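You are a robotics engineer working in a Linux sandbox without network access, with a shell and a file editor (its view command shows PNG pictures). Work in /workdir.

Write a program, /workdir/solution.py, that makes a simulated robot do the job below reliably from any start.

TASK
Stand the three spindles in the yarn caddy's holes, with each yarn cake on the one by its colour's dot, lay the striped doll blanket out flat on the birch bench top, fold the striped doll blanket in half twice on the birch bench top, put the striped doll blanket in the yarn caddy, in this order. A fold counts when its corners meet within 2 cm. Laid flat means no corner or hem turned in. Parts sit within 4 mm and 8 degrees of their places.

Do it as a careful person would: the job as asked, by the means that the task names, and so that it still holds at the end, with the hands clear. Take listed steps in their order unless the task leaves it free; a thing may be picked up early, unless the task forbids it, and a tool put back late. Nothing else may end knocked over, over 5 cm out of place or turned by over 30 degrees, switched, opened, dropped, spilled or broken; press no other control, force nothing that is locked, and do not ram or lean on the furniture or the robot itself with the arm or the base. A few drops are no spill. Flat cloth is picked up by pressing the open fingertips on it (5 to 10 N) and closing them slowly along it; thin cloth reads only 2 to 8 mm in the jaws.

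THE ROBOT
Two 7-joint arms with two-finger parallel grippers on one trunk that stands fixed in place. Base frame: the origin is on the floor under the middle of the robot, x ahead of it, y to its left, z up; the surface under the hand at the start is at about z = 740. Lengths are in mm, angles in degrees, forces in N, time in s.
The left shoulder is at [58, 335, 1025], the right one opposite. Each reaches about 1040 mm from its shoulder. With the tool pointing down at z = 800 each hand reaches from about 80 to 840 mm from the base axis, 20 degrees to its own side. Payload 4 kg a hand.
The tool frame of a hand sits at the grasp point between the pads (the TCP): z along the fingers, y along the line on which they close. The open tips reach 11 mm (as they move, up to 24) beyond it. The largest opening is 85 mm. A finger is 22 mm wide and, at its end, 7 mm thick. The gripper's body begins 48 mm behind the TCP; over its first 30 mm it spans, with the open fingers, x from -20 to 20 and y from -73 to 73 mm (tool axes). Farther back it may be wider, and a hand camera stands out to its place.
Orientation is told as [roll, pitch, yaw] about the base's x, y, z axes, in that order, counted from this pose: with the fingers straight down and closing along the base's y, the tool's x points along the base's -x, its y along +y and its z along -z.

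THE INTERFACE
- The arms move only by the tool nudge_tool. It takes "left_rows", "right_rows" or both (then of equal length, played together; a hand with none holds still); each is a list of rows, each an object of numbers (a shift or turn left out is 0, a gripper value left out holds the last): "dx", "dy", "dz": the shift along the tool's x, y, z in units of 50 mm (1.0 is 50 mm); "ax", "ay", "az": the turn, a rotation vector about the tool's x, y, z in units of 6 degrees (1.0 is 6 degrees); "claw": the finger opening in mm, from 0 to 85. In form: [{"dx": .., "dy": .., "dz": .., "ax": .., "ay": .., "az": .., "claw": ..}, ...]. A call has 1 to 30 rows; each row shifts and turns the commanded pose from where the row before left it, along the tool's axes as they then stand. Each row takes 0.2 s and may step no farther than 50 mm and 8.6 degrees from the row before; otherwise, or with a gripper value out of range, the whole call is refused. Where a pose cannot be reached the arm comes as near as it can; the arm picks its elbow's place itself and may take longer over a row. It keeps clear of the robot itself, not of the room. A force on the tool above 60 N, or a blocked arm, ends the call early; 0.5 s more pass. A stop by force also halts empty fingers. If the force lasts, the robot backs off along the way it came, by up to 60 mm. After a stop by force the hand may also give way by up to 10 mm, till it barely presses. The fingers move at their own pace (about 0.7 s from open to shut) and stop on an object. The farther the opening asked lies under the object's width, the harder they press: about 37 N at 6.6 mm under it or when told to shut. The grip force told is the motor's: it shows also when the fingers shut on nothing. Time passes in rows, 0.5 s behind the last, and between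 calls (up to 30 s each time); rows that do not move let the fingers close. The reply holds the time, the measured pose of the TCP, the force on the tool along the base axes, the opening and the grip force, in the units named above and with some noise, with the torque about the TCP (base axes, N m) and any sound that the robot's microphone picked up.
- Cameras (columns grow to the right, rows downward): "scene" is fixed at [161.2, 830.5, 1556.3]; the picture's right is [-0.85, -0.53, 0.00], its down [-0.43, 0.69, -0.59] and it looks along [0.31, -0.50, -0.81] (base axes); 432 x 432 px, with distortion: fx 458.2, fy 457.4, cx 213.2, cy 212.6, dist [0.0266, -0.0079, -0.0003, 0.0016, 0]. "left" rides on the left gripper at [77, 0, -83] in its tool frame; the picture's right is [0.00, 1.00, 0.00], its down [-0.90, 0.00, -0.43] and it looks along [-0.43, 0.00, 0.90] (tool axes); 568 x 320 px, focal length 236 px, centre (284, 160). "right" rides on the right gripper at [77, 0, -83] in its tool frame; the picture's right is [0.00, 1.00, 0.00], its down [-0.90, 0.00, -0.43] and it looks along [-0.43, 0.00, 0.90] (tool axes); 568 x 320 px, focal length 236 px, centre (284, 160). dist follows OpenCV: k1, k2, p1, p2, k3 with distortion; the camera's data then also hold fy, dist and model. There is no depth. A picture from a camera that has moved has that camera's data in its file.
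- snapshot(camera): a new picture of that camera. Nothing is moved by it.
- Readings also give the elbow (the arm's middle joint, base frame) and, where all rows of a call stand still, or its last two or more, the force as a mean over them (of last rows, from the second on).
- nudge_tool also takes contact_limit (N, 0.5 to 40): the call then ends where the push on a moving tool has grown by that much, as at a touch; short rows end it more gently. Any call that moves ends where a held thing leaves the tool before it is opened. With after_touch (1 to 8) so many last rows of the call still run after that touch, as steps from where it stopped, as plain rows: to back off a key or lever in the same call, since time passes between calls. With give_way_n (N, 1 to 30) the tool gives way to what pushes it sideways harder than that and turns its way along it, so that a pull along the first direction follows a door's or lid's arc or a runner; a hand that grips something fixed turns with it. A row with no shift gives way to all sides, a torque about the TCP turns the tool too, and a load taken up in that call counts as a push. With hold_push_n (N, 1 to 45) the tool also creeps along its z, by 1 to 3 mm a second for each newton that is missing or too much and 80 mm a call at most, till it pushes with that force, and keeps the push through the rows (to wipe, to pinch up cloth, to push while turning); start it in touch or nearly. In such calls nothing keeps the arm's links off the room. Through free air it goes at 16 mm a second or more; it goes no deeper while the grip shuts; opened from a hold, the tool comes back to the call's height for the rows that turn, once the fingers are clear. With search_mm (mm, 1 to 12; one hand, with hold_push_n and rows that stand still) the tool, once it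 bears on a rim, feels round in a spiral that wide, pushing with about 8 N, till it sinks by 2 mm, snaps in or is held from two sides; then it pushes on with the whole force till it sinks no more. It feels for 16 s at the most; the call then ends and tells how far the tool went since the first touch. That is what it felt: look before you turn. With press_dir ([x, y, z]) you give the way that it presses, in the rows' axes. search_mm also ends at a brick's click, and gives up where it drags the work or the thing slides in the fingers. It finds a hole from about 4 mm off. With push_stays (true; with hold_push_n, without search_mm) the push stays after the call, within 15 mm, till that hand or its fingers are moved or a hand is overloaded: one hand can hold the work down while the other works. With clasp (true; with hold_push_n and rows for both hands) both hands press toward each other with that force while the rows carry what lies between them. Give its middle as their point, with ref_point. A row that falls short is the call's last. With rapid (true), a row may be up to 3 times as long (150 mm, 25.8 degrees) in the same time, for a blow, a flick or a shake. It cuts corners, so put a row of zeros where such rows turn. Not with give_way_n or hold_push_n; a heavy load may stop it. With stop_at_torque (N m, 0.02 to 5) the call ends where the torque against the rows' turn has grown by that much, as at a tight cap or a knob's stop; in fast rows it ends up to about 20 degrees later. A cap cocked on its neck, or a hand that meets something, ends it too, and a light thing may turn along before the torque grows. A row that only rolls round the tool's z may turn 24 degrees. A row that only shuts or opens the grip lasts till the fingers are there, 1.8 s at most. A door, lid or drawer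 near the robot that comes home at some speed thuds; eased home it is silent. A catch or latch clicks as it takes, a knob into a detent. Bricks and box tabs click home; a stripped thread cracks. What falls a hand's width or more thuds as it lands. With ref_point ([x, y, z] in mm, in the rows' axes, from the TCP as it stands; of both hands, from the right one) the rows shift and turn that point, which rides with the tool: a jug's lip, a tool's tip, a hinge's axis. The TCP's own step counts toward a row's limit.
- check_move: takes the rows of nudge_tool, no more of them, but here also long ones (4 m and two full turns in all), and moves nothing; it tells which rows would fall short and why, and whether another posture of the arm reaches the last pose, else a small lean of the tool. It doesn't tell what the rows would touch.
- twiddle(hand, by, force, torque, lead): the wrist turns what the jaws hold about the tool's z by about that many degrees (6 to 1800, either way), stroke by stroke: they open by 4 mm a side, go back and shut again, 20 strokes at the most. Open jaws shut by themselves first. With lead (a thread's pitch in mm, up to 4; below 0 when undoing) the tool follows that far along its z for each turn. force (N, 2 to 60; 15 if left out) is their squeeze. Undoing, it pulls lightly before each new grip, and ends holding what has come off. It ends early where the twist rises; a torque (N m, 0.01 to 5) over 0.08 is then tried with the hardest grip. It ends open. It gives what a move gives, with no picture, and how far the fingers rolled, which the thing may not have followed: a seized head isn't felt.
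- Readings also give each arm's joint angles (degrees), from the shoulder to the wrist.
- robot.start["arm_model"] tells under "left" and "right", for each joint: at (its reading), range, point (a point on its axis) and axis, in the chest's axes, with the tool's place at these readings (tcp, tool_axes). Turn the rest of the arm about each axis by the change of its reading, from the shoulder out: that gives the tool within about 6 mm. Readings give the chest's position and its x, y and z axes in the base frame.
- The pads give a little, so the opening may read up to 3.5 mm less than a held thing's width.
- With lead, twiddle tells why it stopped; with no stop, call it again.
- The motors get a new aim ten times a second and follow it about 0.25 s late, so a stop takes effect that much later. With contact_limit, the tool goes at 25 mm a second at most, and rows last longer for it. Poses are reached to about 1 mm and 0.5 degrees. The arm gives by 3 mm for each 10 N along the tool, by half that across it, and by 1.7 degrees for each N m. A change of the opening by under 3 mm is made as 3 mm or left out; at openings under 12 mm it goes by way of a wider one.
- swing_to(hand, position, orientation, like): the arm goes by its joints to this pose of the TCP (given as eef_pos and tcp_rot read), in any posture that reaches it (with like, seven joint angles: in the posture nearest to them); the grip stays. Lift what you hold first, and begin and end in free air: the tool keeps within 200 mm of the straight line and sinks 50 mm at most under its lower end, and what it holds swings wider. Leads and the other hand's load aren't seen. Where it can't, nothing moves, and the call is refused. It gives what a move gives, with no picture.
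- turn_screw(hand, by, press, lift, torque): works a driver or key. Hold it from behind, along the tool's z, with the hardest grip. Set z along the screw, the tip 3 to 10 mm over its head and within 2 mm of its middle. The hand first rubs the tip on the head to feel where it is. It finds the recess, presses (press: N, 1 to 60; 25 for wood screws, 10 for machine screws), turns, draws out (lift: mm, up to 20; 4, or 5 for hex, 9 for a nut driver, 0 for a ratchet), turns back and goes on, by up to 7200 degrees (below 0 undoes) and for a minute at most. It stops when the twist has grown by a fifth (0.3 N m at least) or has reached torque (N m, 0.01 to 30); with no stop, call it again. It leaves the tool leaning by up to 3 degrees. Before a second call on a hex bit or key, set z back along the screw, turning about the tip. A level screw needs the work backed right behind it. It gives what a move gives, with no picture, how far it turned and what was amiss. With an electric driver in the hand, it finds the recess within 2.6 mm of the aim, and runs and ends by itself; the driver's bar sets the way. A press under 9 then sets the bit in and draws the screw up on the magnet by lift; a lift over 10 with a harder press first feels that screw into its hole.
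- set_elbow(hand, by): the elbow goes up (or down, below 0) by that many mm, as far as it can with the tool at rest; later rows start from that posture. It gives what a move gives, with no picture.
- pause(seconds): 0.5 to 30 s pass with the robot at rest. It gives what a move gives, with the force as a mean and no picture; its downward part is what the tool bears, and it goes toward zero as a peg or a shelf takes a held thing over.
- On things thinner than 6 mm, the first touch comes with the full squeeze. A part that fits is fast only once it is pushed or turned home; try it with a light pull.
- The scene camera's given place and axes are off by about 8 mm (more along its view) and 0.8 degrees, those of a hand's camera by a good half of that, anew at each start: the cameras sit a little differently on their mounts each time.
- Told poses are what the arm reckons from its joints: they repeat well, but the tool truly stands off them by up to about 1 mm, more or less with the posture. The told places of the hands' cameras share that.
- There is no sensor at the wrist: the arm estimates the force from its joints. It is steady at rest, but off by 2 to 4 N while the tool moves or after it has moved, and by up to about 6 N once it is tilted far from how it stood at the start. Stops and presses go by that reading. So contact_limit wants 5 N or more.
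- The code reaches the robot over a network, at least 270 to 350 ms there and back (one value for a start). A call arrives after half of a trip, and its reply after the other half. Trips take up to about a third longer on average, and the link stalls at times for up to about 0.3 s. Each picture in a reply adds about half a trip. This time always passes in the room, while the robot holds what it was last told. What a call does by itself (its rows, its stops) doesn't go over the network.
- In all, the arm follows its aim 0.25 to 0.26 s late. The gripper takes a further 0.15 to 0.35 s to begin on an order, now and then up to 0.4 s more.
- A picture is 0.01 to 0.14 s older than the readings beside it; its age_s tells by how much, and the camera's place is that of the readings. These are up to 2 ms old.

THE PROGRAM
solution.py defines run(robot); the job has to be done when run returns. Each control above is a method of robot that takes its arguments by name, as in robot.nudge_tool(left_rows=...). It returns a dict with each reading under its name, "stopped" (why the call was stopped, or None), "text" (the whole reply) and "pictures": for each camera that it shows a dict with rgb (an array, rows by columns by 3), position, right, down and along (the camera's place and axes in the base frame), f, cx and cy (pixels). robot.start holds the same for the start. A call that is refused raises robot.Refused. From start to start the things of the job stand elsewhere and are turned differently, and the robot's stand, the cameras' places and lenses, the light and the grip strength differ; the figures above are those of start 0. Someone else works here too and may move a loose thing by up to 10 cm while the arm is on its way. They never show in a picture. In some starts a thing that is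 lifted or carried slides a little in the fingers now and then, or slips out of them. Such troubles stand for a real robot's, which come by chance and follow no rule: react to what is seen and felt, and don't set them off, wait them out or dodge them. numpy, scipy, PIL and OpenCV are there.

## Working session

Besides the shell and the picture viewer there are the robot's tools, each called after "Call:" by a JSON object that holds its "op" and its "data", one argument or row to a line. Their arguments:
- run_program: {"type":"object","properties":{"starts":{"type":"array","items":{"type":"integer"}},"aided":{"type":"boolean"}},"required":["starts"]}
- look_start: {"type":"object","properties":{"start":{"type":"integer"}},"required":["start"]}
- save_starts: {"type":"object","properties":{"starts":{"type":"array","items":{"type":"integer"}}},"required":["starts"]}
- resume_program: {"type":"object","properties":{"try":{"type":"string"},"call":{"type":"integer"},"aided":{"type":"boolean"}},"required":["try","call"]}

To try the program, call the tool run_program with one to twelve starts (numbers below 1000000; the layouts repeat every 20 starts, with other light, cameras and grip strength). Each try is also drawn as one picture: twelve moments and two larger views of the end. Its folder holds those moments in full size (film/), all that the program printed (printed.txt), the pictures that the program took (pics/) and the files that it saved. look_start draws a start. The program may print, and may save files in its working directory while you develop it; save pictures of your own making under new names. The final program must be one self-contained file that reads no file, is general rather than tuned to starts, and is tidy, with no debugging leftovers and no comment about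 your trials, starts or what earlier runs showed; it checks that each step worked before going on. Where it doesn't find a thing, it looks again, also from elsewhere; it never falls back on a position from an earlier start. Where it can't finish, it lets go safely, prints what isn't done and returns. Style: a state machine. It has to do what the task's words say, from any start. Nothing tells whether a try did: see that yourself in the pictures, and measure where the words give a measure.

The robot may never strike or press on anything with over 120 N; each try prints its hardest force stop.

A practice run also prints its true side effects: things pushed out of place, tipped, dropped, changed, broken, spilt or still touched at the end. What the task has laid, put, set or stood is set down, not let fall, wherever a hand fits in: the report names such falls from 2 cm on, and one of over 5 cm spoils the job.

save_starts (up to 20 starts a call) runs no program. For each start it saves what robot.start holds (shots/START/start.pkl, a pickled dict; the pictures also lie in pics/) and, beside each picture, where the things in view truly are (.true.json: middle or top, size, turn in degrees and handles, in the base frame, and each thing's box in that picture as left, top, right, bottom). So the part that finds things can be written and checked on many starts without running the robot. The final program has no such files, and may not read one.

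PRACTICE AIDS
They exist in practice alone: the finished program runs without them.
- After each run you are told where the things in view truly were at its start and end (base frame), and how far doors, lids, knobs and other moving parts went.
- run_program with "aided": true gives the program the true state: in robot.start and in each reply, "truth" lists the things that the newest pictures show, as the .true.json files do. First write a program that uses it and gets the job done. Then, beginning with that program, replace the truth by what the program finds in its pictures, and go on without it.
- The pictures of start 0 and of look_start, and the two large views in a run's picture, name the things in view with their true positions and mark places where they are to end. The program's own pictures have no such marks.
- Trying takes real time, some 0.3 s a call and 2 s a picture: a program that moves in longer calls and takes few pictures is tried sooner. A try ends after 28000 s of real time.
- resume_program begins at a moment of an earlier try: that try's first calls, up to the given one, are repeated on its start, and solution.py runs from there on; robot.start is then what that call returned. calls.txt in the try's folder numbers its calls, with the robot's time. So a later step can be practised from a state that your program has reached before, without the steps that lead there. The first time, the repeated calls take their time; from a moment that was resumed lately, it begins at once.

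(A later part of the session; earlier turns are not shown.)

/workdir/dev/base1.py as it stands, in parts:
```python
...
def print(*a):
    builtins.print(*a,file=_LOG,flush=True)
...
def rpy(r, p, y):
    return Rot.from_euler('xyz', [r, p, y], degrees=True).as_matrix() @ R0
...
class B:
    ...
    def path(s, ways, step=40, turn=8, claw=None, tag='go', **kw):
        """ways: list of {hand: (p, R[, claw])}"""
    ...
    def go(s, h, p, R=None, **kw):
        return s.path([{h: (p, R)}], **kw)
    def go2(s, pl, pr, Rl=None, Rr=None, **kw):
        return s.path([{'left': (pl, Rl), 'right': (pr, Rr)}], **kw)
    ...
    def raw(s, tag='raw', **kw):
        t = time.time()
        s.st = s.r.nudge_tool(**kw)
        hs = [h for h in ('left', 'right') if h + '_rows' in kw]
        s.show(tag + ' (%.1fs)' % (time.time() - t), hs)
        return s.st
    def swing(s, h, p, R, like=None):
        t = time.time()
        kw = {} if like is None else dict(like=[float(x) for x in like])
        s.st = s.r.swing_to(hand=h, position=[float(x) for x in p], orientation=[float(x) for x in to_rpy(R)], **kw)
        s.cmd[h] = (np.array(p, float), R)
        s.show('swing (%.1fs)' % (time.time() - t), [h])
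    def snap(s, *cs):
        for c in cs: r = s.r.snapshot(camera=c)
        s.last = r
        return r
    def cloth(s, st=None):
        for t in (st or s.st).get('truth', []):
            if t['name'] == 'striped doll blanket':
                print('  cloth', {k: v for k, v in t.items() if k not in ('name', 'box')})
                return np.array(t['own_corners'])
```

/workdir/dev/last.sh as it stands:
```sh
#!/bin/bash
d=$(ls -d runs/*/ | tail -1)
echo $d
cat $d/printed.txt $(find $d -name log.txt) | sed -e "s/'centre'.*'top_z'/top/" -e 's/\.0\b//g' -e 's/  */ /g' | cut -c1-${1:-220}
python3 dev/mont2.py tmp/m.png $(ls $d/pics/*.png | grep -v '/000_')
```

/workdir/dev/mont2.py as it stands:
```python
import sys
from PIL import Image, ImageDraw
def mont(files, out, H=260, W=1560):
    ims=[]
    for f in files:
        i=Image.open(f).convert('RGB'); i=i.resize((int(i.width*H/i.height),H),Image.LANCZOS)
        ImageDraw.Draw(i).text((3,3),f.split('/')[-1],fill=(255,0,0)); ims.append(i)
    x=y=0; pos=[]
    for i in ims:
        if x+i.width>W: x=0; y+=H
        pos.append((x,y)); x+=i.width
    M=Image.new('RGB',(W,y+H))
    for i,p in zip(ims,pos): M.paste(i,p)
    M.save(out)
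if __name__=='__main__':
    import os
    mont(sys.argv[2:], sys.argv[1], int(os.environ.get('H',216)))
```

View /workdir/tmp/m.png

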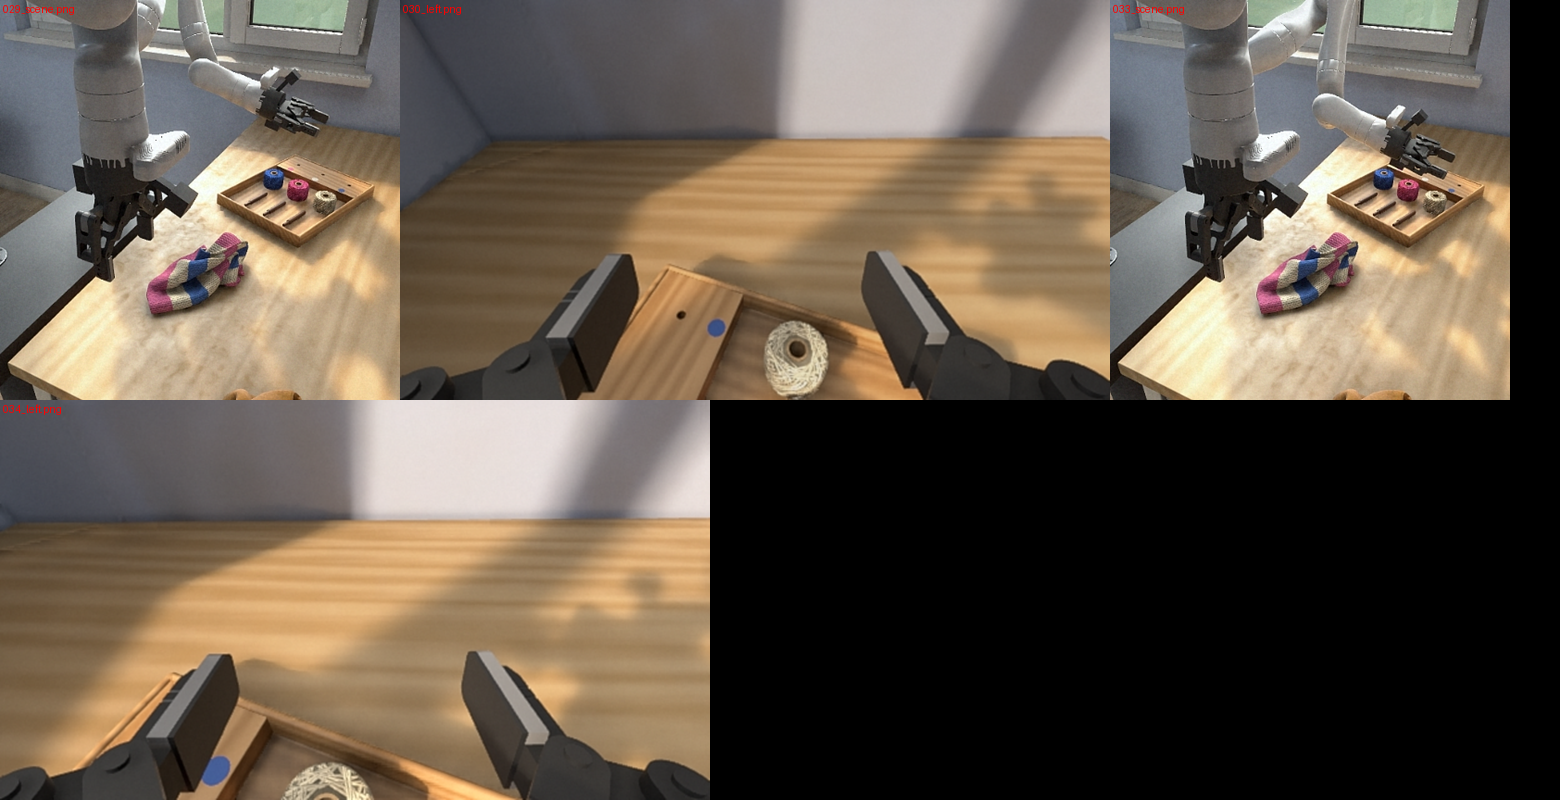

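```bash
cd /workdir && cat > dev/kin.py <<'EOF'
from scipy.optimize import least_squares

def skew(v):
    return np.array([[0, -v[2], v[1]], [v[2], 0, -v[0]], [-v[1], v[0], 0]])

class Chain:
    """Kinematics of one arm, from the model that the robot tells."""

    def __init__(self, model, chest):
        self.at = np.array(model['at'], float)
        self.low, self.high = np.array(model['range'], float).T
        self.point = np.array(model['point'], float) + chest
        self.axis = np.array([a / np.linalg.norm(a) for a in np.array(model['axis'], float)])
        self.cross = [skew(a) for a in self.axis]
        self.tcp = np.array(model['tcp'], float) + chest
        self.axes = np.array(model['tool_axes'], float).T

    def forward(self, q):
        R, t = np.eye(3), np.zeros(3)
        points, axes = [], []
        for p, a, K, angle in zip(self.point, self.axis, self.cross, np.radians(q - self.at)):
            points.append(R @ p + t)
            axes.append(R @ a)
            turn = np.eye(3) + math.sin(angle) * K + (1 - math.cos(angle)) * K @ K
            t = t + R @ (p - turn @ p)
            R = R @ turn
        return R @ self.tcp + t, R @ self.axes, np.array(points), np.array(axes)

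    def solve(self, p, R, q, upright=0.3, rounds=40):
        """Joint angles near q that reach the pose, with the elbow drawn upward; None if there are none."""
        q = np.array(q, float)
        for i in range(rounds):
            now, axes_now, points, axes = self.forward(q)
            error = np.r_[(p - now) / 300, Rot.from_matrix(R @ axes_now.T).as_rotvec()]
            J = np.vstack([np.cross(axes, now - points).T / 300, axes.T])
            inverse = J.T @ np.linalg.inv(J @ J.T + 1e-3 * np.eye(6))
            step = inverse @ error
            if i < rounds - 6:
                wish = np.zeros(7)
                wish[2] = -upright * q[2]
                wish += 0.6 * (np.maximum(self.low + 20 - q, 0) - np.maximum(q - self.high + 20, 0))
                step += (np.eye(7) - inverse @ J) @ np.radians(wish)
            step *= min(1, 0.5 / (np.abs(step).max() + 1e-9))
            q = np.clip(q + np.degrees(step), self.low, self.high)
            if np.abs(step).max() < 2e-3 and np.abs(error).max() < 2e-3:
                break
        return q if np.abs(error).max() < 5e-3 else None

    def slack(self, q):
        return min((q - self.low).min(), (self.high - q).min())

    def postures(self, p, R):
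        wrist = p - 310 * R[:, 2] - self.point[0]
        turn = math.degrees(math.atan2(wrist[1], wrist[0])) * self.axis[0, 2]
        bends = [(0, 60)] if R[2, 2] < -0.8 else [(0, 60), (0, -60), (90, 60), (-90, 60)]
        found = []
        for roll, bend in bends:
            for twist in (-110, 0, 110):
                q = self.solve(p, R, [turn, 30, 0, 100, roll, bend, twist])
                if q is not None and all(np.abs(q - other).max() > 15 for other in found):
                    found.append(q)
        return sorted(found, key=lambda q: abs(q[2]) - 2 * min(self.slack(q), 25))
EOF
cat >> dev/base1.py <<'EOF'
    def sw(s, h, p, R):
        if not hasattr(s, 'ch'):
            s.ch = {k: Chain(ARM[k], np.array([0, 0, 1024.7])) for k in ('left', 'right')}
        qs = s.ch[h].postures(np.array(p, float), R)
        print('  like', np.round(qs[0]))
        s.swing(h, p, R, like=qs[0])
EOF
python3 - <<'EOF'
import pickle
d=pickle.load(open('/workdir/shots/0/start.pkl','rb'))
open('/workdir/dev/armdata.py','w').write('ARM = '+repr(d['arm_model'])+'\n')
EOF
cat > dev/e2.py <<'EOF'
def tip(o):
    return float(np.interp(o, [0, 20, 40, 50, 60, 70, 85], [24, 23.7, 22, 20.5, 18.5, 16, 11]))
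def pinch(b, h, p, yaw, o=50, press=1.5):
    R = rpy(0, 0, yaw)
    b.go(h, [p[0], p[1], 810], R, claw=o)
    b.snap(h)
    b.go(h, [p[0], p[1], 740 + tip(o) + 1], step=15)
    ways = [{h: ([p[0], p[1], 740 + tip(c) + 1], None, c)} for c in np.arange(o - 6, -1, -6)]
    b.path(ways)
    b.raw(**{h + '_rows': [{'claw': 0}]})
    b.snap(h); b.cloth()
def run(robot):
    b = B(robot)
    C = b.cloth()
    A = C[3]
    hem = np.array([-0.55, 0.83]); side = np.array([0.83, 0.55])
    yaw = math.degrees(math.atan2(hem[1], hem[0])) - 90   # y axis along hem at this yaw
    b.sw('right', [330, 40, 950], rpy(0, 0, 90 + yaw))
    pinch(b, 'right', A[:2] + 16 * hem + 16 * side, 90 + yaw)
    b.go('right', [330, -20, 800], rpy(0, 0, 90)); b.snap('right', 'scene')
    C = b.cloth(); Bc = C[2]
    b.sw('left', [Bc[0], Bc[1] + 40, 950], rpy(0, 0, -90))
    b.snap('left')
    C = b.cloth(); Bc = C[2]
    hem = C[3][:2] - Bc[:2]; hem /= np.linalg.norm(hem); side = np.array([-hem[1], hem[0]])
    yaw = math.degrees(math.atan2(-hem[1], -hem[0])) - 180
    pinch(b, 'left', Bc[:2] + 16 * hem + 16 * side, yaw)
    b.go2([400, 200, 900], [400, 0, 900], rpy(0, 0, -90), rpy(0, 0, 90), step=25); b.snap('scene'); b.cloth()
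    b.go2([560, 200, 1090], [560, 0, 1090], step=25); b.snap('scene', 'left'); b.cloth()
    for d in (105, 110, 115, 120):
        b.go2([560, 100 + d, 1090], [560, 100 - d, 1090], step=25); b.cloth()
        if b.st['right_force'][1] - b.st['left_force'][1] > 4: break
    b.snap('scene', 'left', 'right')
    for x, z in ((600, 1050), (560, 980), (480, 900), (400, 830), (350, 790), (320, 772)):
        b.go2([x, 100 + d, z], [x, 100 - d, z], step=20); b.cloth()
    b.snap('scene', 'left', 'right')
    b.raw(left_rows=[{'claw': 50}], right_rows=[{'claw': 50}]); b.cloth()
    b.go2([320, 100 + d, 850], [320, 100 - d, 850], step=20); b.cloth()
    b.snap('scene', 'left', 'right')
    b.go2([470, 400, 1000], [470, 50, 1000], rpy(0, 0, -90), rpy(0, 0, 90)); b.cloth()
    b.snap('scene', 'right')
EOF
cat dev/base1.py dev/kin.py dev/armdata.py dev/e2.py > solution.py
cd tmp; python3 - <<'EOF'
exec(open('/workdir/solution.py').read())
import builtins
ch={k: Chain(ARM[k], np.array([0, 0, 1024.7])) for k in ('left', 'right')}
t=time.time()
builtins.print(ch['left'].forward(np.array([-69,66,-39,139,31,-66,40.]))[0])
builtins.print(ch['right'].postures(np.array([330,40,950.]),rpy(0,0,123)))
builtins.print(ch['left'].postures(np.array([330,240,950.]),rpy(0,0,-90)))
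builtins.print(ch['left'].postures(np.array([560,500,830.]),rpy(0,75,180)), time.time()-t)
EOF
```

```text
[561.1 495.9 881.7]
[array([  53.9,   25.3,    0.2,   92.4,   -0.1,   62.4, -110.6])]
[array([  17.7,    4.1,   -0.5,  121.9,    0. ,   54. , -108.2])]
[array([-39.6,  65.2,   1.1, 137. ,  38.8, -92.8,  13.3]), array([ -47.1,   65.9,   -8.2,  136.8, -141. ,   87. , -159.4]), array([ -21.5,   68.1,   23.5,  137.6, -144.7,  106.4,  175. ])] 0.24141860008239746
```

Call:
{"op": "run_program", "data": {
  "starts": [17],
  "aided": true
}}

```text
start 17: the program ran to its end; ended at 67 s after 44 calls; force stops 0; side effects: none; picture: runs/007_start17/film.png
truly, at the start (base frame, mm): caddy spindle middle [385.0, 475.0, 752.0], turned -21.0 degrees; yarn cake middle [474.0, 542.0, 766.0], turned 159.0 degrees; caddy spindle middle [441.0, 454.0, 752.0], turned -21.0 degrees; yarn cake middle [548.0, 514.0, 766.0], turned 159.0 degrees; caddy spindle middle [497.0, 433.0, 752.0], turned -21.0 degrees; yarn cake middle [399.0, 570.0, 766.0], turned 159.0 degrees; striped doll blanket middle [397.0, 171.0, 765.0], its own corners [[412.0, 152.0, 743.0], [412.0, 260.0, 743.0], [352.0, 236.0, 758.0], [327.0, 44.0, 743.0]], 26% lying open; birch bench top top [585.0, 455.0, 740.0], turned -90.0 degrees; yarn caddy top [456.0, 496.0, 746.0], turned -21.0 degrees; yarn caddy middle [472.0, 537.0, 756.0], turned -21.0 degrees; orange jumper middle [613.0, -137.0, 769.0], its own corners (two of the hem, then the upper outer ends) [[719.0, -144.0, 744.0], [515.0, -207.0, 743.0], [559.0, -148.0, 743.0], [610.0, -86.0, 743.0]], the middle of its top edge [644.0, -191.0, 741.0], 17% lying open
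truly, at the end (base frame, mm): caddy spindle middle [385.0, 475.0, 752.0], turned -21.0 degrees; yarn cake middle [474.0, 542.0, 766.0], turned 159.0 degrees; caddy spindle middle [441.0, 454.0, 752.0], turned -21.0 degrees; yarn cake middle [548.0, 514.0, 766.0], turned 159.0 degrees; caddy spindle middle [497.0, 433.0, 752.0], turned -21.0 degrees; yarn cake middle [399.0, 570.0, 766.0], turned 159.0 degrees; striped doll blanket middle [413.0, 100.0, 744.0], its own corners [[614.0, 45.0, 743.0], [495.0, 296.0, 743.0], [348.0, 154.0, 743.0], [327.0, -45.0, 743.0]], 88% lying open; birch bench top top [585.0, 455.0, 740.0], turned -90.0 degrees; yarn caddy top [456.0, 496.0, 746.0], turned -21.0 degrees; yarn caddy middle [472.0, 537.0, 756.0], turned -21.0 degrees; orange jumper middle [613.0, -137.0, 769.0], its own corners (two of the hem, then the upper outer ends) [[719.0, -144.0, 744.0], [515.0, -207.0, 743.0], [559.0, -148.0, 743.0], [610.0, -86.0, 743.0]], the middle of its top edge [644.0, -191.0, 741.0], 17% lying open
```

```bash
cd /workdir; dev/last.sh | sed -e 's/err \[[^]]*\]//' -e 's/ el [0-9]*//'
```

```text
runs/007_start17/
 cloth {top: 812, 'own_corners': [[412, 152, 743], [412, 260, 743], [352, 236, 758], [327, 44, 743]], 'lies_open': 0.26}
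 like [ 54. 25. 0. 92. -0. 62. -110.]
swing (11.9s) right at [329.8 40.4 949.8] [ -0.2 0.1 123.8]  F [-1.4, -0.5, -1.2] open 85.3 0 t 12.9 q [ 54 25 1 92 0 62 -110]
go (2.1s) right at [331.3 65.7 809.4] [ -0.1 0.1 123.4]  F [-1, -0.4, -0.4] open 49.9 0.1 t 14.5 q [ 56 39 1 98 -1 43 -111]
go (2.7s) right at [331.9 66.6 764. ] [ -0.4 0.1 123.3]  F [-0.8, -1.2, 3.9] open 50.4 0.5 t 16.6 q [ 56 44 2 100 -1 36 -111]
go (10.6s) right at [333.4 67.4 767.6] [ -0.5 -0.2 123.4]  F [0.7, 0.7, 4.6] open 5.7 13.7 t 20.4 q [ 56 44 1 99 -2 36 -111]
raw (5.2s) right at [333.5 67.4 767.6] [ -0.4 -0.3 123.3]  F [0.8, 0.6, 4.7] open 5.2 25 t 21.6 q [ 56 44 1 99 -2 36 -110]
 cloth {top: 809, 'own_corners': [[412, 152, 743], [413, 260, 743], [348, 230, 767], [320, 35, 743]], 'lies_open': 0.25}
go (8.3s) right at [329.7 -20.1 800. ] [-0.2 -0.1 90.2]  F [-0.4, -0.3, -1.1] open 5.2 25.4 t 23.9 q [ 55 34 9 113 -9 34 -130]
 cloth {top: 791, 'own_corners': [[413, 141, 742], [419, 264, 743], [258, 129, 752], [300, -70, 759]], 'lies_open': 0.39}
 like [ 39. 0. 1. 126. -0. 54. -129.]
swing (12.4s) left at [257.4 168.6 949.9] [ 0.1 0.2 -90.2]  F [0.2, 0.3, -0.7] open 85.3 0.1 t 28.4 q [ 30 1 -10 126 0 54 -129]
 cloth {top: 791, 'own_corners': [[413, 141, 742], [419, 264, 743], [258, 130, 752], [300, -70, 759]], 'lies_open': 0.39}
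go (6.5s) left at [275.9 118.5 809.6] [ -0.2 0.1 -78.2]  F [0.7, 0.2, -1.4] open 50.4 0.1 t 30.5 q [ 39 25 -6 131 6 24 -152]
go (7.3s) left at [277.2 117.6 763.6] [ 0.2 -0.1 -78.2]  F [0.7, 1.4, 5.5] open 50.7 1.4 t 32.6 q [ 42 33 -3 133 7 14 -153]
go (16.1s) left at [278.1 116.6 767.2] [ 0. -0.2 -78.2]  F [2, 0.7, 5.4] open 8.3 21 t 35.5 q [ 42 32 -3 133 6 15 -152]
raw (5.1s) left at [278.1 116.6 767.2] [ 0. -0.2 -78.2]  F [1.6, 0.3, 5.5] open 8.3 20.9 t 36.5 q [ 42 32 -3 133 6 15 -152]
 cloth {top: 791, 'own_corners': [[413, 141, 742], [400, 272, 743], [274, 123, 753], [300, -70, 759]], 'lies_open': 0.4}
go (13.5s) left at [400.4 196.2 902. ] [ 0.2 -0.7 -90.2]  F [-0.3, -8.5, -0.6] open 8.1 19.2 t 39.7 q [ 10 19 -14 114 5 47 -116]
go (13.5s) right at [400.3 4.7 901.8] [-0.3 -0.6 90. ]  F [-0.6, 7.7, -1.5] open 5.2 24.9 t 39.7 q [ 52 31 12 94 -7 56 -128]
 cloth {top: 911, 'own_corners': [[413, 141, 743], [426, 279, 743], [398, 203, 887], [363, -55, 889]], 'lies_open': 0.23}
go (13.9s) left at [ 558.8 194.9 1091.2] [ 0.1 -0.9 -90.4]  F [0.1, -9.4, -0.8] open 8.1 19.4 t 43 q [ 8 29 -12 60 5 91 -108]
go (13.9s) right at [ 559.3 2. 1087.5] [-0.1 -0.6 90.2]  F [0.4, 8, -1.5] open 5.2 24.9 t 43 q [ 37 44 13 34 -10 102 -120]
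 cloth {top: 1100, 'own_corners': [[577, 47, 772], [646, 212, 888], [557, 202, 1077], [519, -50, 1060]], 'lies_open': 0.12}
go (5.2s) left at [ 559.4 199.1 1091.1] [ 0.1 -1.3 -90.8]  F [0.8, -16.2, -0.6] open 7.5 18.8 t 45.1 q [ 7 29 -12 60 5 91 -107]
go (5.2s) right at [ 558. 1.4 1088. ] [-0.1 -1. 90.5]  F [-0.1, 14.9, -1.4] open 5.2 25 t 45.1 q [ 37 43 13 35 -10 102 -119]
 cloth {top: 1100, 'own_corners': [[557, 46, 773], [630, 246, 886], [557, 206, 1076], [521, -54, 1061]], 'lies_open': 0.12}
go (5.4s) left at [ 599.5 202. 1050.9] [ 0.1 -1.8 -91.1]  F [0.1, -20.7, 0.4] open 7.3 17.6 t 48 q [ 7 35 -12 57 5 88 -105]
go (5.4s) right at [ 598.5 -1.3 1051. ] [-0.1 -1.5 90.8]  F [-0.5, 20.9, -1] open 5.2 24.5 t 48 q [ 34 49 13 30 -11 100 -117]
 cloth {top: 1061, 'own_corners': [[594, 41, 743], [673, 250, 846], [598, 209, 1037], [561, -55, 1023]], 'lies_open': 0.12}
go (7.7s) left at [560.2 202.9 980.7] [ 0.2 -1.8 -91. ]  F [1.3, -21, -0.1] open 7.3 17.7 t 49.9 q [ 6 31 -11 77 4 72 -106]
go (7.7s) right at [559. -1.3 981.7] [-0.2 -1.6 90.7]  F [-0.6, 20.9, -0.4] open 5.2 25.1 t 49.9 q [ 38 42 13 57 -10 81 -117]
 cloth {top: 991, 'own_corners': [[595, 37, 743], [630, 246, 773], [559, 209, 967], [523, -57, 952]], 'lies_open': 0.18}
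go (8.6s) left at [481.4 204.4 900.6] [ 0.4 -1.8 -90.8]  F [0.4, -22.5, -0.7] open 7.3 17.3 t 51.9 q [ 6 27 -13 101 5 52 -110]
go (8.6s) right at [480.5 -2.6 902.8] [-0.4 -1.7 90.5]  F [-0.8, 23.1, -1.4] open 5.2 24.7 t 51.9 q [ 44 37 12 83 -10 60 -119]
 cloth {top: 909, 'own_corners': [[595, 37, 743], [542, 293, 743], [480, 209, 887], [446, -59, 872]], 'lies_open': 0.4}
go (9.4s) left at [401.1 219.8 828.4] [ 0.2 -0.2 -90. ]  F [0.2, -1.4, -0.9] open 2.9 6.7 t 53.9 q [ 10 27 -10 120 8 33 -116]
go (9.4s) right at [401.9 -18. 829.9] [-0.2 0. 89.8]  F [-0.4, -0.3, -1.2] open 5.2 25.3 t 53.9 q [ 50 36 12 101 -10 44 -124]
 cloth {top: 822, 'own_corners': [[595, 37, 743], [542, 293, 743], [378, 153, 743], [368, -75, 799]], 'lies_open': 0.69}
go (5.6s) left at [349.9 205.2 790.3] [ 0.1 -0.2 -90.1]  F [-0.4, -0.7, -0.6] open 2.9 7.2 t 55.5 q [ 17 29 -8 130 11 21 -124]
go (5.6s) right at [350.6 -5.5 790.1] [-0.2 0.1 89.8]  F [-0.6, -1.3, -0.7] open 5.2 25 t 55.5 q [ 56 38 11 108 -12 35 -128]
 cloth {top: 781, 'own_corners': [[596, 37, 743], [523, 296, 743], [373, 152, 743], [332, -43, 742]], 'lies_open': 0.81}
go (5.1s) left at [319.7 204.9 773. ] [ 0.2 -0.2 -90. ]  F [2.1, -0.1, 0.5] open 3.1 6.8 t 56.8 q [ 21 31 -5 136 11 14 -127]
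go (5.1s) right at [320.3 -5.9 772.3] [-0.2 0. 89.8]  F [0.8, 0, -1.5] open 5.2 24.5 t 56.8 q [ 58 38 9 112 -11 30 -131]
 cloth {top: 765, 'own_corners': [[614, 45, 743], [495, 296, 743], [348, 154, 742], [331, -43, 743]], 'lies_open': 0.84}
raw (5.9s) left at [319.4 205. 772.6] [ 0. 0.1 -90. ]  F [0.9, -0.1, 0.2] open 49.9 0.1 t 60.1 q [ 22 31 -5 136 11 14 -127]
raw (5.9s) right at [320.7 -5.8 772.5] [-0.2 0. 89.8]  F [0.8, 0, -1.5] open 50.4 0 t 60.1 q [ 58 38 9 112 -11 30 -131]
 cloth {top: 763, 'own_corners': [[614, 45, 743], [495, 296, 743], [348, 154, 743], [329, -44, 743]], 'lies_open': 0.87}
go (2.9s) left at [319.6 204.6 850.8] [ 0.1 0.1 -90. ]  F [0.1, -1.2, -0.2] open 49.9 0 t 61.7 q [ 16 18 -12 131 7 32 -124]
go (2.9s) right at [320.3 -5.8 850.9] [-0.2 0. 89.8]  F [-0.3, -0.3, -1] open 50.4 0 t 61.7 q [ 60 29 12 109 -9 43 -133]
 cloth {top: 762, 'own_corners': [[614, 45, 743], [495, 296, 743], [348, 154, 743], [327, -45, 743]], 'lies_open': 0.88}
go (2.6s) left at [ 470.6 399.4 1000.8] [ 0. 0.1 -90. ]  F [0.1, -0.3, -0.7] open 49.9 0 t 66 q [-13 17 -4 94 2 68 -82]
go (2.6s) right at [471.5 49.8 999.4] [ 0.3 0.2 90.3]  F [0.5, -1.1, -1.7] open 50.4 0 t 66 q [ 50 37 15 63 -9 81 -126]
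 cloth {top: 762, 'own_corners': [[614, 45, 743], [495, 296, 743], [348, 154, 743], [327, -45, 743]], 'lies_open': 0.88}
```

View /workdir/tmp/m.png

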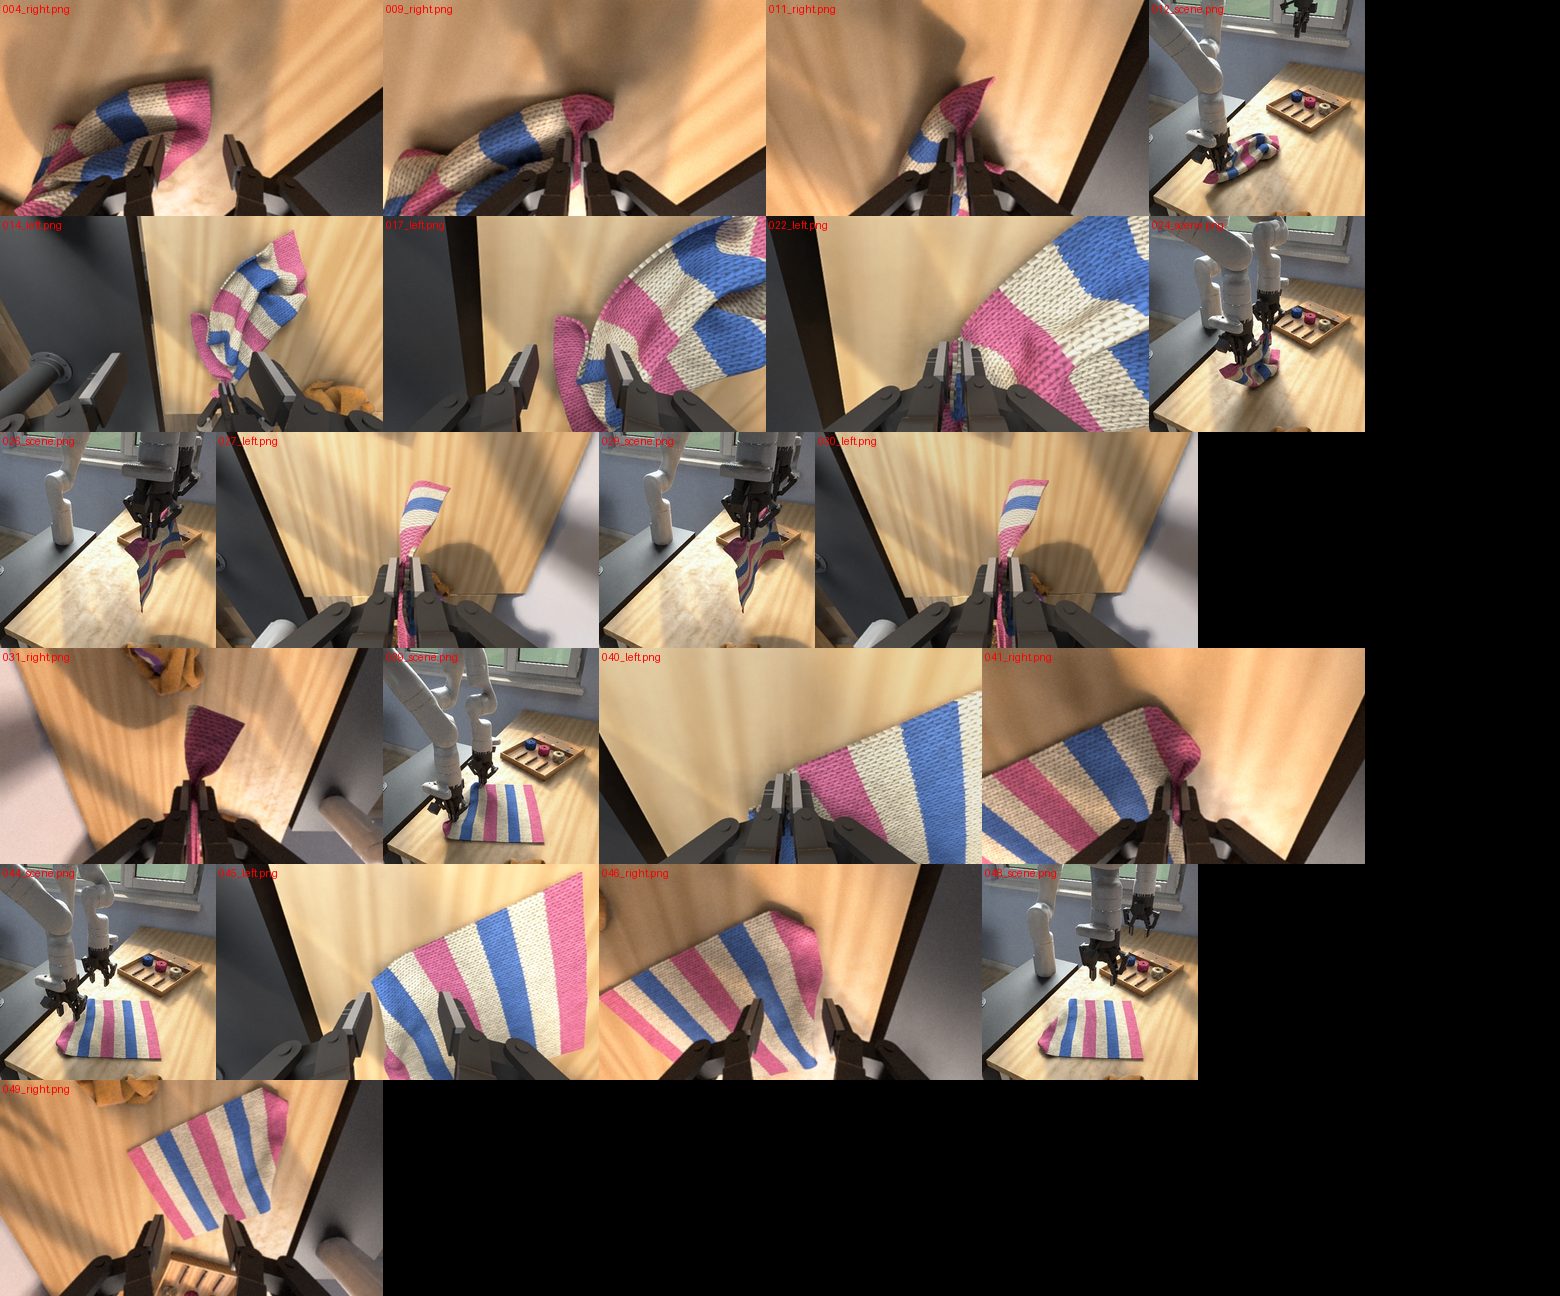

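```bash
cd /workdir && cat > dev/cl.py <<'EOF'
def tip(o):
    return float(np.interp(o, [0, 20, 40, 50, 60, 70, 85], [24, 23.7, 22, 20.5, 18.5, 16, 11]))
def unit(v):
    return np.array(v, float) / np.linalg.norm(v)
def cam_to(v):
    """tool pointing down with the camera on side v"""
    return rpy(0, 0, math.degrees(math.atan2(v[1], v[0])) + 180)
def P(xy, z):
    return np.array([xy[0], xy[1], z], float)
def pinch2(b, T, o=40, dz=1, rate=6, snap=True):
    b.path([{h: (P(p, 800), R, o) for h, (p, R) in T.items()}])
    b.path([{h: (P(p, 740 + tip(o) + dz), R, o) for h, (p, R) in T.items()}], step=15)
    if snap: b.snap(*T)
    b.path([{h: (P(p, 740 + tip(c) + dz), R, c) for h, (p, R) in T.items()} for c in list(np.arange(o - rate, 0, -rate)) + [0]])
    b.raw(**{h + '_rows': [{'claw': 0}] for h in T})
    if snap: b.snap(*T)
    b.cloth()
def getc(b):
    b.snap('scene'); return b.cloth(b.last)
EOF
cat > dev/e4.py <<'EOF'
def run(robot):
    b = B(robot)
    C = getc(b)
    Rr, L = C[0][:2], C[1][:2]
    u = unit(L - Rr); n = np.array([u[1], -u[0]])
    T = {'left': (L - 14 * u - 14 * n, cam_to(u)), 'right': (Rr + 14 * u - 14 * n, cam_to(-u))}
    pinch2(b, T)
    d = np.linalg.norm(T['left'][0] - T['right'][0]) / 2 - 2
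    def at(x, z, **kw):
        b.go2([x, 100 + d, z], [x, 100 - d, z], rpy(0, 0, -90), rpy(0, 0, 90), step=25, **kw); b.cloth()
    b.path([{h: (P(p, 830), R) for h, (p, R) in T.items()}]); b.snap('left', 'right')
    at(430, 1000); at(330, 1110); b.snap('scene', 'left', 'right')
    for x, z in ((330, 1070), (400, 980), (500, 880), (600, 800), (660, 785)):
        at(x, z)
    b.snap('scene', 'left', 'right')
    b.raw(left_rows=[{'claw': 60}], right_rows=[{'claw': 60}]); b.cloth()
    at(660, 850)
    b.snap('scene', 'left', 'right')
    b.go2([470, 400, 1000], [470, 50, 1000], rpy(0, 0, -90), rpy(0, 0, 90)); b.cloth()
    b.snap('scene', 'right')
EOF
cat dev/base1.py dev/kin.py dev/armdata.py dev/cl.py dev/e4.py > solution.py
sed -i 's/| cut -c1/-e "s\/err \\[[^]]*\\]\/\/" -e "s\/ el [0-9]*\/\/" | cut -c1/' dev/last.sh; cat dev/last.sh
```

```text
#!/bin/bash
d=$(ls -d runs/*/ | tail -1)
echo $d
cat $d/printed.txt $(find $d -name log.txt) | sed -e "s/'centre'.*'top_z'/top/" -e 's/\.0\b//g' -e 's/  */ /g' -e "s/err \[[^]]*\]//" -e "s/ el [0-9]*//" | cut -c1-${1:-220}
python3 dev/mont2.py tmp/m.png $(ls $d/pics/*.png | grep -v '/000_')
```

Call:
{"op": "resume_program", "data": {
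  "try": "runs/007_start17",
  "call": 44,
  "aided": true
}}

```text
start 17: the program ran to its end; ended at 105 s after 33 calls; force stops 0; side effects: none; picture: runs/008_start17/film.png
truly, at the start (base frame, mm): caddy spindle middle [385.0, 475.0, 752.0], turned -21.0 degrees; yarn cake middle [474.0, 542.0, 766.0], turned 159.0 degrees; caddy spindle middle [441.0, 454.0, 752.0], turned -21.0 degrees; yarn cake middle [548.0, 514.0, 766.0], turned 159.0 degrees; caddy spindle middle [497.0, 433.0, 752.0], turned -21.0 degrees; yarn cake middle [399.0, 570.0, 766.0], turned 159.0 degrees; striped doll blanket middle [397.0, 171.0, 765.0], its own corners [[412.0, 152.0, 743.0], [412.0, 260.0, 743.0], [352.0, 236.0, 758.0], [327.0, 44.0, 743.0]], 26% lying open; birch bench top top [585.0, 455.0, 740.0], turned -90.0 degrees; yarn caddy top [456.0, 496.0, 746.0], turned -21.0 degrees; yarn caddy middle [472.0, 537.0, 756.0], turned -21.0 degrees; orange jumper middle [613.0, -137.0, 769.0], its own corners (two of the hem, then the upper outer ends) [[719.0, -144.0, 744.0], [515.0, -207.0, 743.0], [559.0, -148.0, 743.0], [610.0, -86.0, 743.0]], the middle of its top edge [644.0, -191.0, 741.0], 17% lying open
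truly, at the end (base frame, mm): caddy spindle middle [385.0, 475.0, 752.0], turned -21.0 degrees; yarn cake middle [474.0, 542.0, 766.0], turned 159.0 degrees; caddy spindle middle [441.0, 454.0, 752.0], turned -21.0 degrees; yarn cake middle [548.0, 514.0, 766.0], turned 159.0 degrees; caddy spindle middle [497.0, 433.0, 752.0], turned -21.0 degrees; yarn cake middle [399.0, 570.0, 766.0], turned 159.0 degrees; striped doll blanket middle [518.0, 100.0, 743.0], its own corners [[688.0, -38.0, 743.0], [687.0, 236.0, 743.0], [350.0, 237.0, 743.0], [352.0, -39.0, 743.0]], 100% lying open; birch bench top top [585.0, 455.0, 740.0], turned -90.0 degrees; yarn caddy top [456.0, 496.0, 746.0], turned -21.0 degrees; yarn caddy middle [472.0, 537.0, 756.0], turned -21.0 degrees; orange jumper middle [613.0, -137.0, 769.0], its own corners (two of the hem, then the upper outer ends) [[719.0, -144.0, 744.0], [515.0, -207.0, 743.0], [559.0, -148.0, 743.0], [610.0, -86.0, 743.0]], the middle of its top edge [644.0, -191.0, 741.0], 17% lying open
```

```bash
cd /workdir; dev/last.sh | sed -e 's/ q \[.*//'
```

```text
runs/008_start17/
 cloth {top: 762, 'own_corners': [[614, 45, 743], [495, 296, 743], [348, 154, 743], [327, -45, 743]], 'lies_open': 0.88}
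go (2.2s) left at [487.8 276.4 798.9] [ -0.1 0.3 -64.4]  F [0.6, 0.9, 0.8] open 40 0.1 t 69.5
go (2.2s) right at [595.8 52.8 800.8] [ -0.2 -0.3 115.2]  F [-0.2, 1.2, -0.3] open 40.3 0 t 69.5
go (2.7s) left at [487.7 276.9 765.3] [ -0.1 0.2 -64.6]  F [-0.3, -0.5, 3.4] open 40 0.6 t 70.9
go (2.7s) right at [595.8 52.2 765.1] [ -0.2 -0.3 115.1]  F [-0.1, 0.7, 3] open 40.3 0.3 t 70.9
go (10.1s) left at [487.7 276.7 767. ] [ -0.4 0.1 -64.8]  F [-0.5, -0.7, 4.5] open 3.9 25.1 t 75.6
go (10.1s) right at [596. 52.7 766.7] [ 0.1 -0.4 115.3]  F [-1, 0.5, 0.3] open 3.9 24.7 t 75.6
raw (4.4s) left at [487.7 276.7 767. ] [ -0.4 0.1 -64.8]  F [-0.6, -0.6, 4.6] open 3.9 25.5 t 76.7
raw (4.4s) right at [596. 52.7 766.7] [ 0.1 -0.4 115.3]  F [-1, 0.3, 0.4] open 3.9 24.5 t 76.7
 cloth {top: 762, 'own_corners': [[603, 41, 743], [483, 289, 743], [353, 155, 742], [328, -56, 743]], 'lies_open': 0.85}
go (6.5s) left at [487.4 277.3 830.5] [ -0.3 0.2 -64.8]  F [-0.2, 1.2, -0.3] open 3.9 25.2 t 79.1
go (6.5s) right at [595.5 52. 830.3] [ 0.2 -0.3 115.3]  F [-1.5, -0.8, -1.2] open 3.9 24.7 t 79.1
go (12.6s) left at [ 430.4 222.2 1000.6] [ 0.1 0. -89.8]  F [0.5, 0.3, -0.7] open 3.9 24.5 t 83
go (12.6s) right at [ 429.8 -23. 1000.1] [ 0. -0.2 89.9]  F [0.8, 0.2, -1.4] open 3.9 25 t 83
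 cloth {top: 989, 'own_corners': [[431, -37, 976], [431, 234, 977], [368, 175, 744], [347, -68, 743]], 'lies_open': 0.38}
go (11.2s) left at [ 329.7 222.9 1110.4] [ -0.2 0.1 -90.1]  F [0, 0.4, -1] open 3.9 24.7 t 85
go (11.2s) right at [ 329.4 -22.8 1109.7] [ 0. -0.2 89.9]  F [0, -1.5, -2.3] open 3.9 24.3 t 85
 cloth {top: 1099, 'own_corners': [[330, -37, 1085], [330, 235, 1087], [319, 235, 776], [341, -33, 775]], 'lies_open': 0.1}
go (6.9s) left at [ 330. 222.9 1070.5] [ -0.3 0.1 -90.1]  F [-0.8, -0.1, 0.1] open 3.9 24.7 t 87.7
go (6.9s) right at [ 329.5 -23. 1070.4] [ 0. -0.3 89.9]  F [-0.2, 0.9, 0] open 3.9 24.9 t 87.7
 cloth {top: 1059, 'own_corners': [[331, -37, 1046], [331, 235, 1047], [334, 232, 744], [339, -37, 743]], 'lies_open': 0.11}
go (9.7s) left at [399.6 222.6 979.9] [ -0.2 0.1 -90. ]  F [-0.7, -0.5, 0.2] open 3.9 24.8 t 89.6
go (9.7s) right at [399.8 -22.9 979.8] [ 0. -0.3 89.9]  F [-0.9, 0.9, -1.7] open 3.9 25.1 t 89.6
 cloth {top: 969, 'own_corners': [[401, -37, 956], [400, 235, 956], [333, 227, 743], [329, -43, 743]], 'lies_open': 0.3}
go (9.8s) left at [500.1 222.9 879. ] [ -0.2 0.1 -90.1]  F [-0.4, 0.6, -1.9] open 3.9 24.5 t 91.7
go (9.8s) right at [500.5 -22.3 879.5] [ 0.1 -0.3 89.9]  F [-0.4, -0.6, -1.1] open 3.9 24.5 t 91.7
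 cloth {top: 868, 'own_corners': [[502, -37, 855], [501, 235, 855], [333, 227, 743], [329, -43, 743]], 'lies_open': 0.58}
go (12.3s) left at [599.6 222.8 799.7] [ -0.2 0.1 -90. ]  F [-0.1, 1.2, -0.1] open 3.9 24.9 t 93.7
go (12.3s) right at [600.7 -23. 799.7] [ 0.1 -0.3 89.9]  F [0.3, 0.8, -0.4] open 3.9 25.2 t 93.7
 cloth {top: 789, 'own_corners': [[602, -37, 776], [600, 235, 776], [333, 229, 743], [327, -45, 743]], 'lies_open': 0.88}
go (10.0s) left at [659.3 222.9 784.1] [ -0.2 0.1 -90. ]  F [-0.4, -0.1, -0.3] open 3.9 25.3 t 95.3
go (10.0s) right at [660.5 -22.8 785.3] [ 0. -0.2 89.9]  F [-0.8, -0.5, -1.4] open 3.9 25.2 t 95.3
 cloth {top: 774, 'own_corners': [[662, -37, 761], [660, 235, 760], [350, 237, 743], [352, -39, 743]], 'lies_open': 0.97}
raw (8.9s) left at [659.1 222.8 784.3] [ -0.2 0.1 -89.9]  F [-0.3, 0, -0.3] open 59.5 0.1 t 98.5
raw (8.9s) right at [660.3 -22.8 785.3] [ 0. -0.3 89.8]  F [-0.4, -0.2, -1.6] open 60.1 0 t 98.5
 cloth {top: 747, 'own_corners': [[688, -38, 743], [687, 236, 743], [350, 237, 743], [352, -39, 743]], 'lies_open': 1}
go (2.1s) left at [659.3 222.4 849.3] [ -0.2 0.1 -89.9]  F [-0.1, 0.4, -0.4] open 59.5 0.1 t 100.1
go (2.1s) right at [660. -23.4 850.5] [ 0. -0.2 89.7]  F [-0.5, 0.1, -0.6] open 60.1 0 t 100.1
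 cloth {top: 747, 'own_corners': [[688, -38, 743], [687, 236, 743], [350, 237, 743], [352, -39, 743]], 'lies_open': 1}
go (4.0s) left at [ 470.1 399.4 1000.3] [ 0. 0. -89.9]  F [0.3, -0.5, -0.4] open 59.5 0.1 t 104
go (4.0s) right at [ 469.8 49.7 1000.7] [-0.1 -0.2 89.7]  F [-0.1, -0.1, -1.8] open 60.1 0 t 104
 cloth {top: 747, 'own_corners': [[688, -38, 743], [687, 236, 743], [350, 237, 743], [352, -39, 743]], 'lies_open': 1}
```

View /workdir/tmp/m.png

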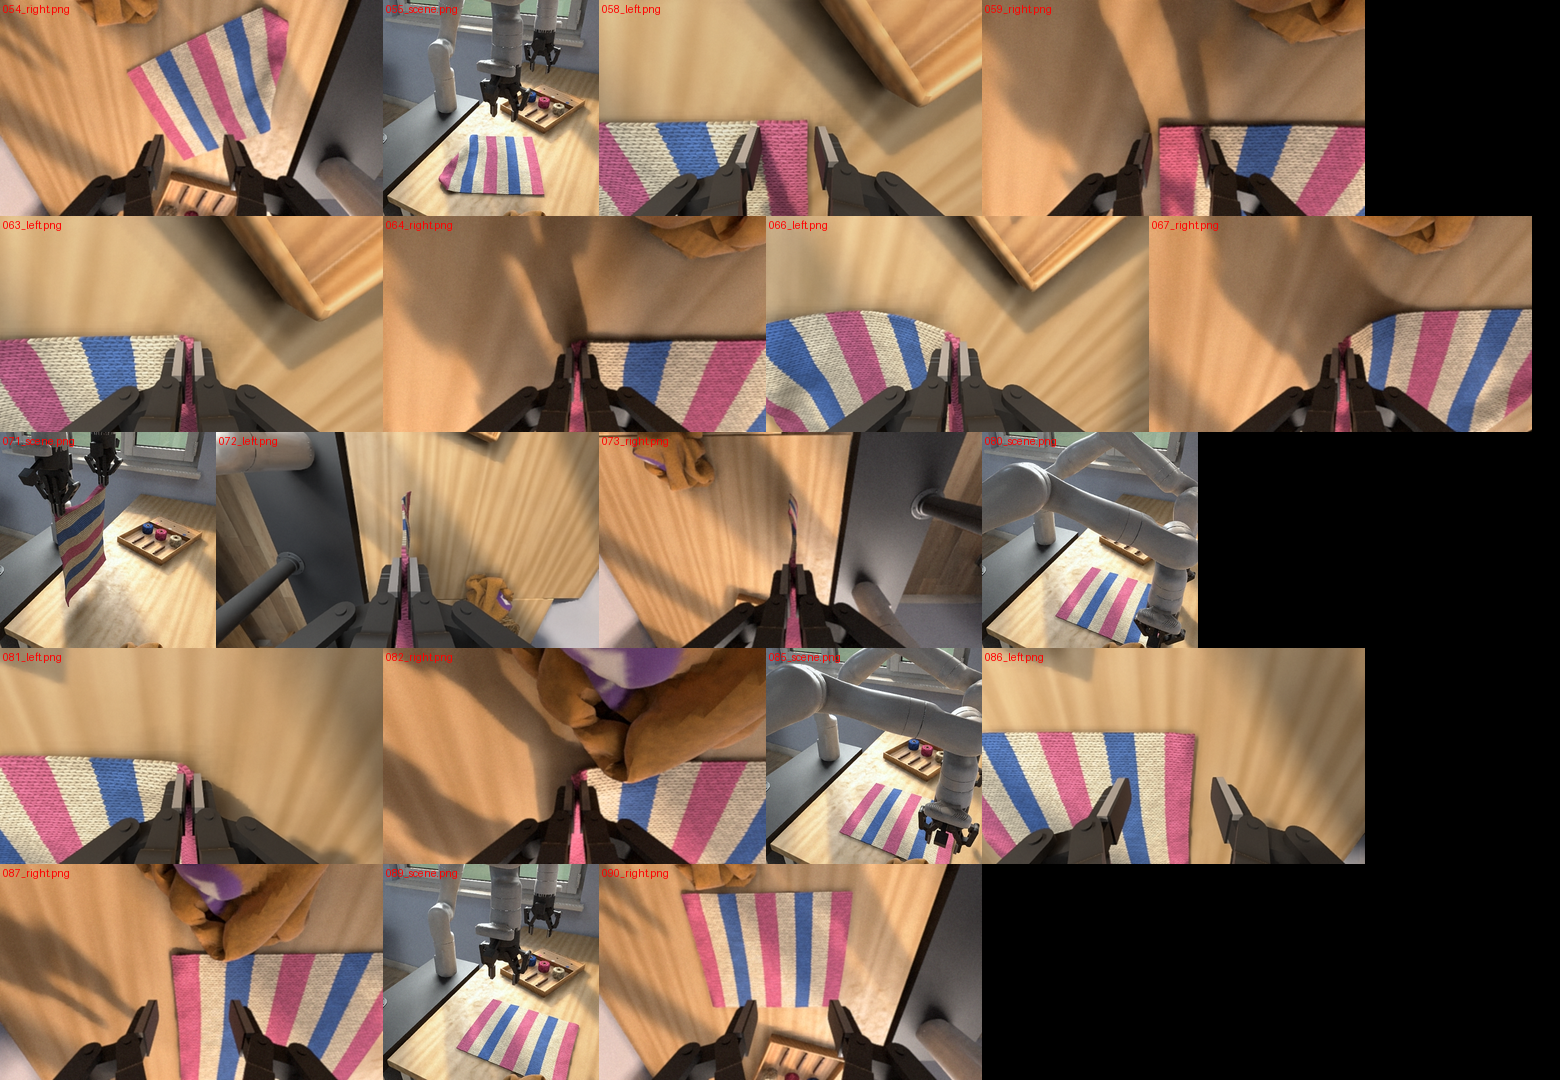

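```bash
cd /workdir && tail -2 runs/008_start17/calls.txt; cat > dev/e5.py <<'EOF'
def run(robot):
    b = B(robot)
    C = getc(b)
    Rr, L = C[0][:2], C[1][:2]
    u = unit(L - Rr); n = np.array([u[1], -u[0]])
    T = {'left': (L - 14 * u - 14 * n, cam_to(u)), 'right': (Rr + 14 * u - 14 * n, cam_to(u))}
    b.sw('right', P(T['right'][0], 950), T['right'][1])
    pinch2(b, T, snap=False)
    def at(s, z, **kw):
        b.path([{h: (P(p - s * n, z), R) for h, (p, R) in T.items()}], step=20); b.cloth()
    for s, z in ((15, 820), (70, 880), (150, 910), (220, 890), (270, 840), (290, 810)):
        at(s, z)
    b.snap('scene', 'left', 'right')
    at(296, 790); b.snap('left')
    b.raw(left_rows=[{'claw': 60}], right_rows=[{'claw': 60}]); b.cloth()
    at(296, 850)
    b.snap('scene', 'left', 'right')
    b.go2([470, 400, 1000], [450, 150, 1000]); b.cloth()
    b.snap('scene', 'right')
EOF
cat dev/base1.py dev/kin.py dev/armdata.py dev/cl.py dev/e5.py > solution.py
```

```text
76 104.3 s snapshot
77 104.9 s snapshot
```

Call:
{"op": "resume_program", "data": {
  "try": "runs/008_start17",
  "call": 75,
  "aided": true
}}

```text
start 17: the program ran to its end; ended at 146 s after 25 calls; force stops 0; side effects: none; picture: runs/009_start17/film.png
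truly, at the start (base frame, mm): caddy spindle middle [385.0, 475.0, 752.0], turned -21.0 degrees; yarn cake middle [474.0, 542.0, 766.0], turned 159.0 degrees; caddy spindle middle [441.0, 454.0, 752.0], turned -21.0 degrees; yarn cake middle [548.0, 514.0, 766.0], turned 159.0 degrees; caddy spindle middle [497.0, 433.0, 752.0], turned -21.0 degrees; yarn cake middle [399.0, 570.0, 766.0], turned 159.0 degrees; striped doll blanket middle [397.0, 171.0, 765.0], its own corners [[412.0, 152.0, 743.0], [412.0, 260.0, 743.0], [352.0, 236.0, 758.0], [327.0, 44.0, 743.0]], 26% lying open; birch bench top top [585.0, 455.0, 740.0], turned -90.0 degrees; yarn caddy top [456.0, 496.0, 746.0], turned -21.0 degrees; yarn caddy middle [472.0, 537.0, 756.0], turned -21.0 degrees; orange jumper middle [613.0, -137.0, 769.0], its own corners (two of the hem, then the upper outer ends) [[719.0, -144.0, 744.0], [515.0, -207.0, 743.0], [559.0, -148.0, 743.0], [610.0, -86.0, 743.0]], the middle of its top edge [644.0, -191.0, 741.0], 17% lying open
truly, at the end (base frame, mm): caddy spindle middle [385.0, 475.0, 752.0], turned -21.0 degrees; yarn cake middle [474.0, 542.0, 766.0], turned 159.0 degrees; caddy spindle middle [441.0, 454.0, 752.0], turned -21.0 degrees; yarn cake middle [548.0, 514.0, 766.0], turned 159.0 degrees; caddy spindle middle [497.0, 433.0, 752.0], turned -21.0 degrees; yarn cake middle [399.0, 570.0, 766.0], turned 159.0 degrees; striped doll blanket middle [432.0, 100.0, 745.0], its own corners [[338.0, -39.0, 743.0], [337.0, 237.0, 746.0], [366.0, 238.0, 743.0], [366.0, -39.0, 743.0]], 54% lying open; birch bench top top [585.0, 455.0, 740.0], turned -90.0 degrees; yarn caddy top [456.0, 496.0, 746.0], turned -21.0 degrees; yarn caddy middle [472.0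, 537.0, 756.0], turned -21.0 degrees; orange jumper middle [613.0, -137.0, 769.0], its own corners (two of the hem, then the upper outer ends) [[719.0, -144.0, 744.0], [515.0, -207.0, 743.0], [559.0, -148.0, 743.0], [610.0, -86.0, 743.0]], the middle of its top edge [644.0, -191.0, 741.0], 17% lying open
```

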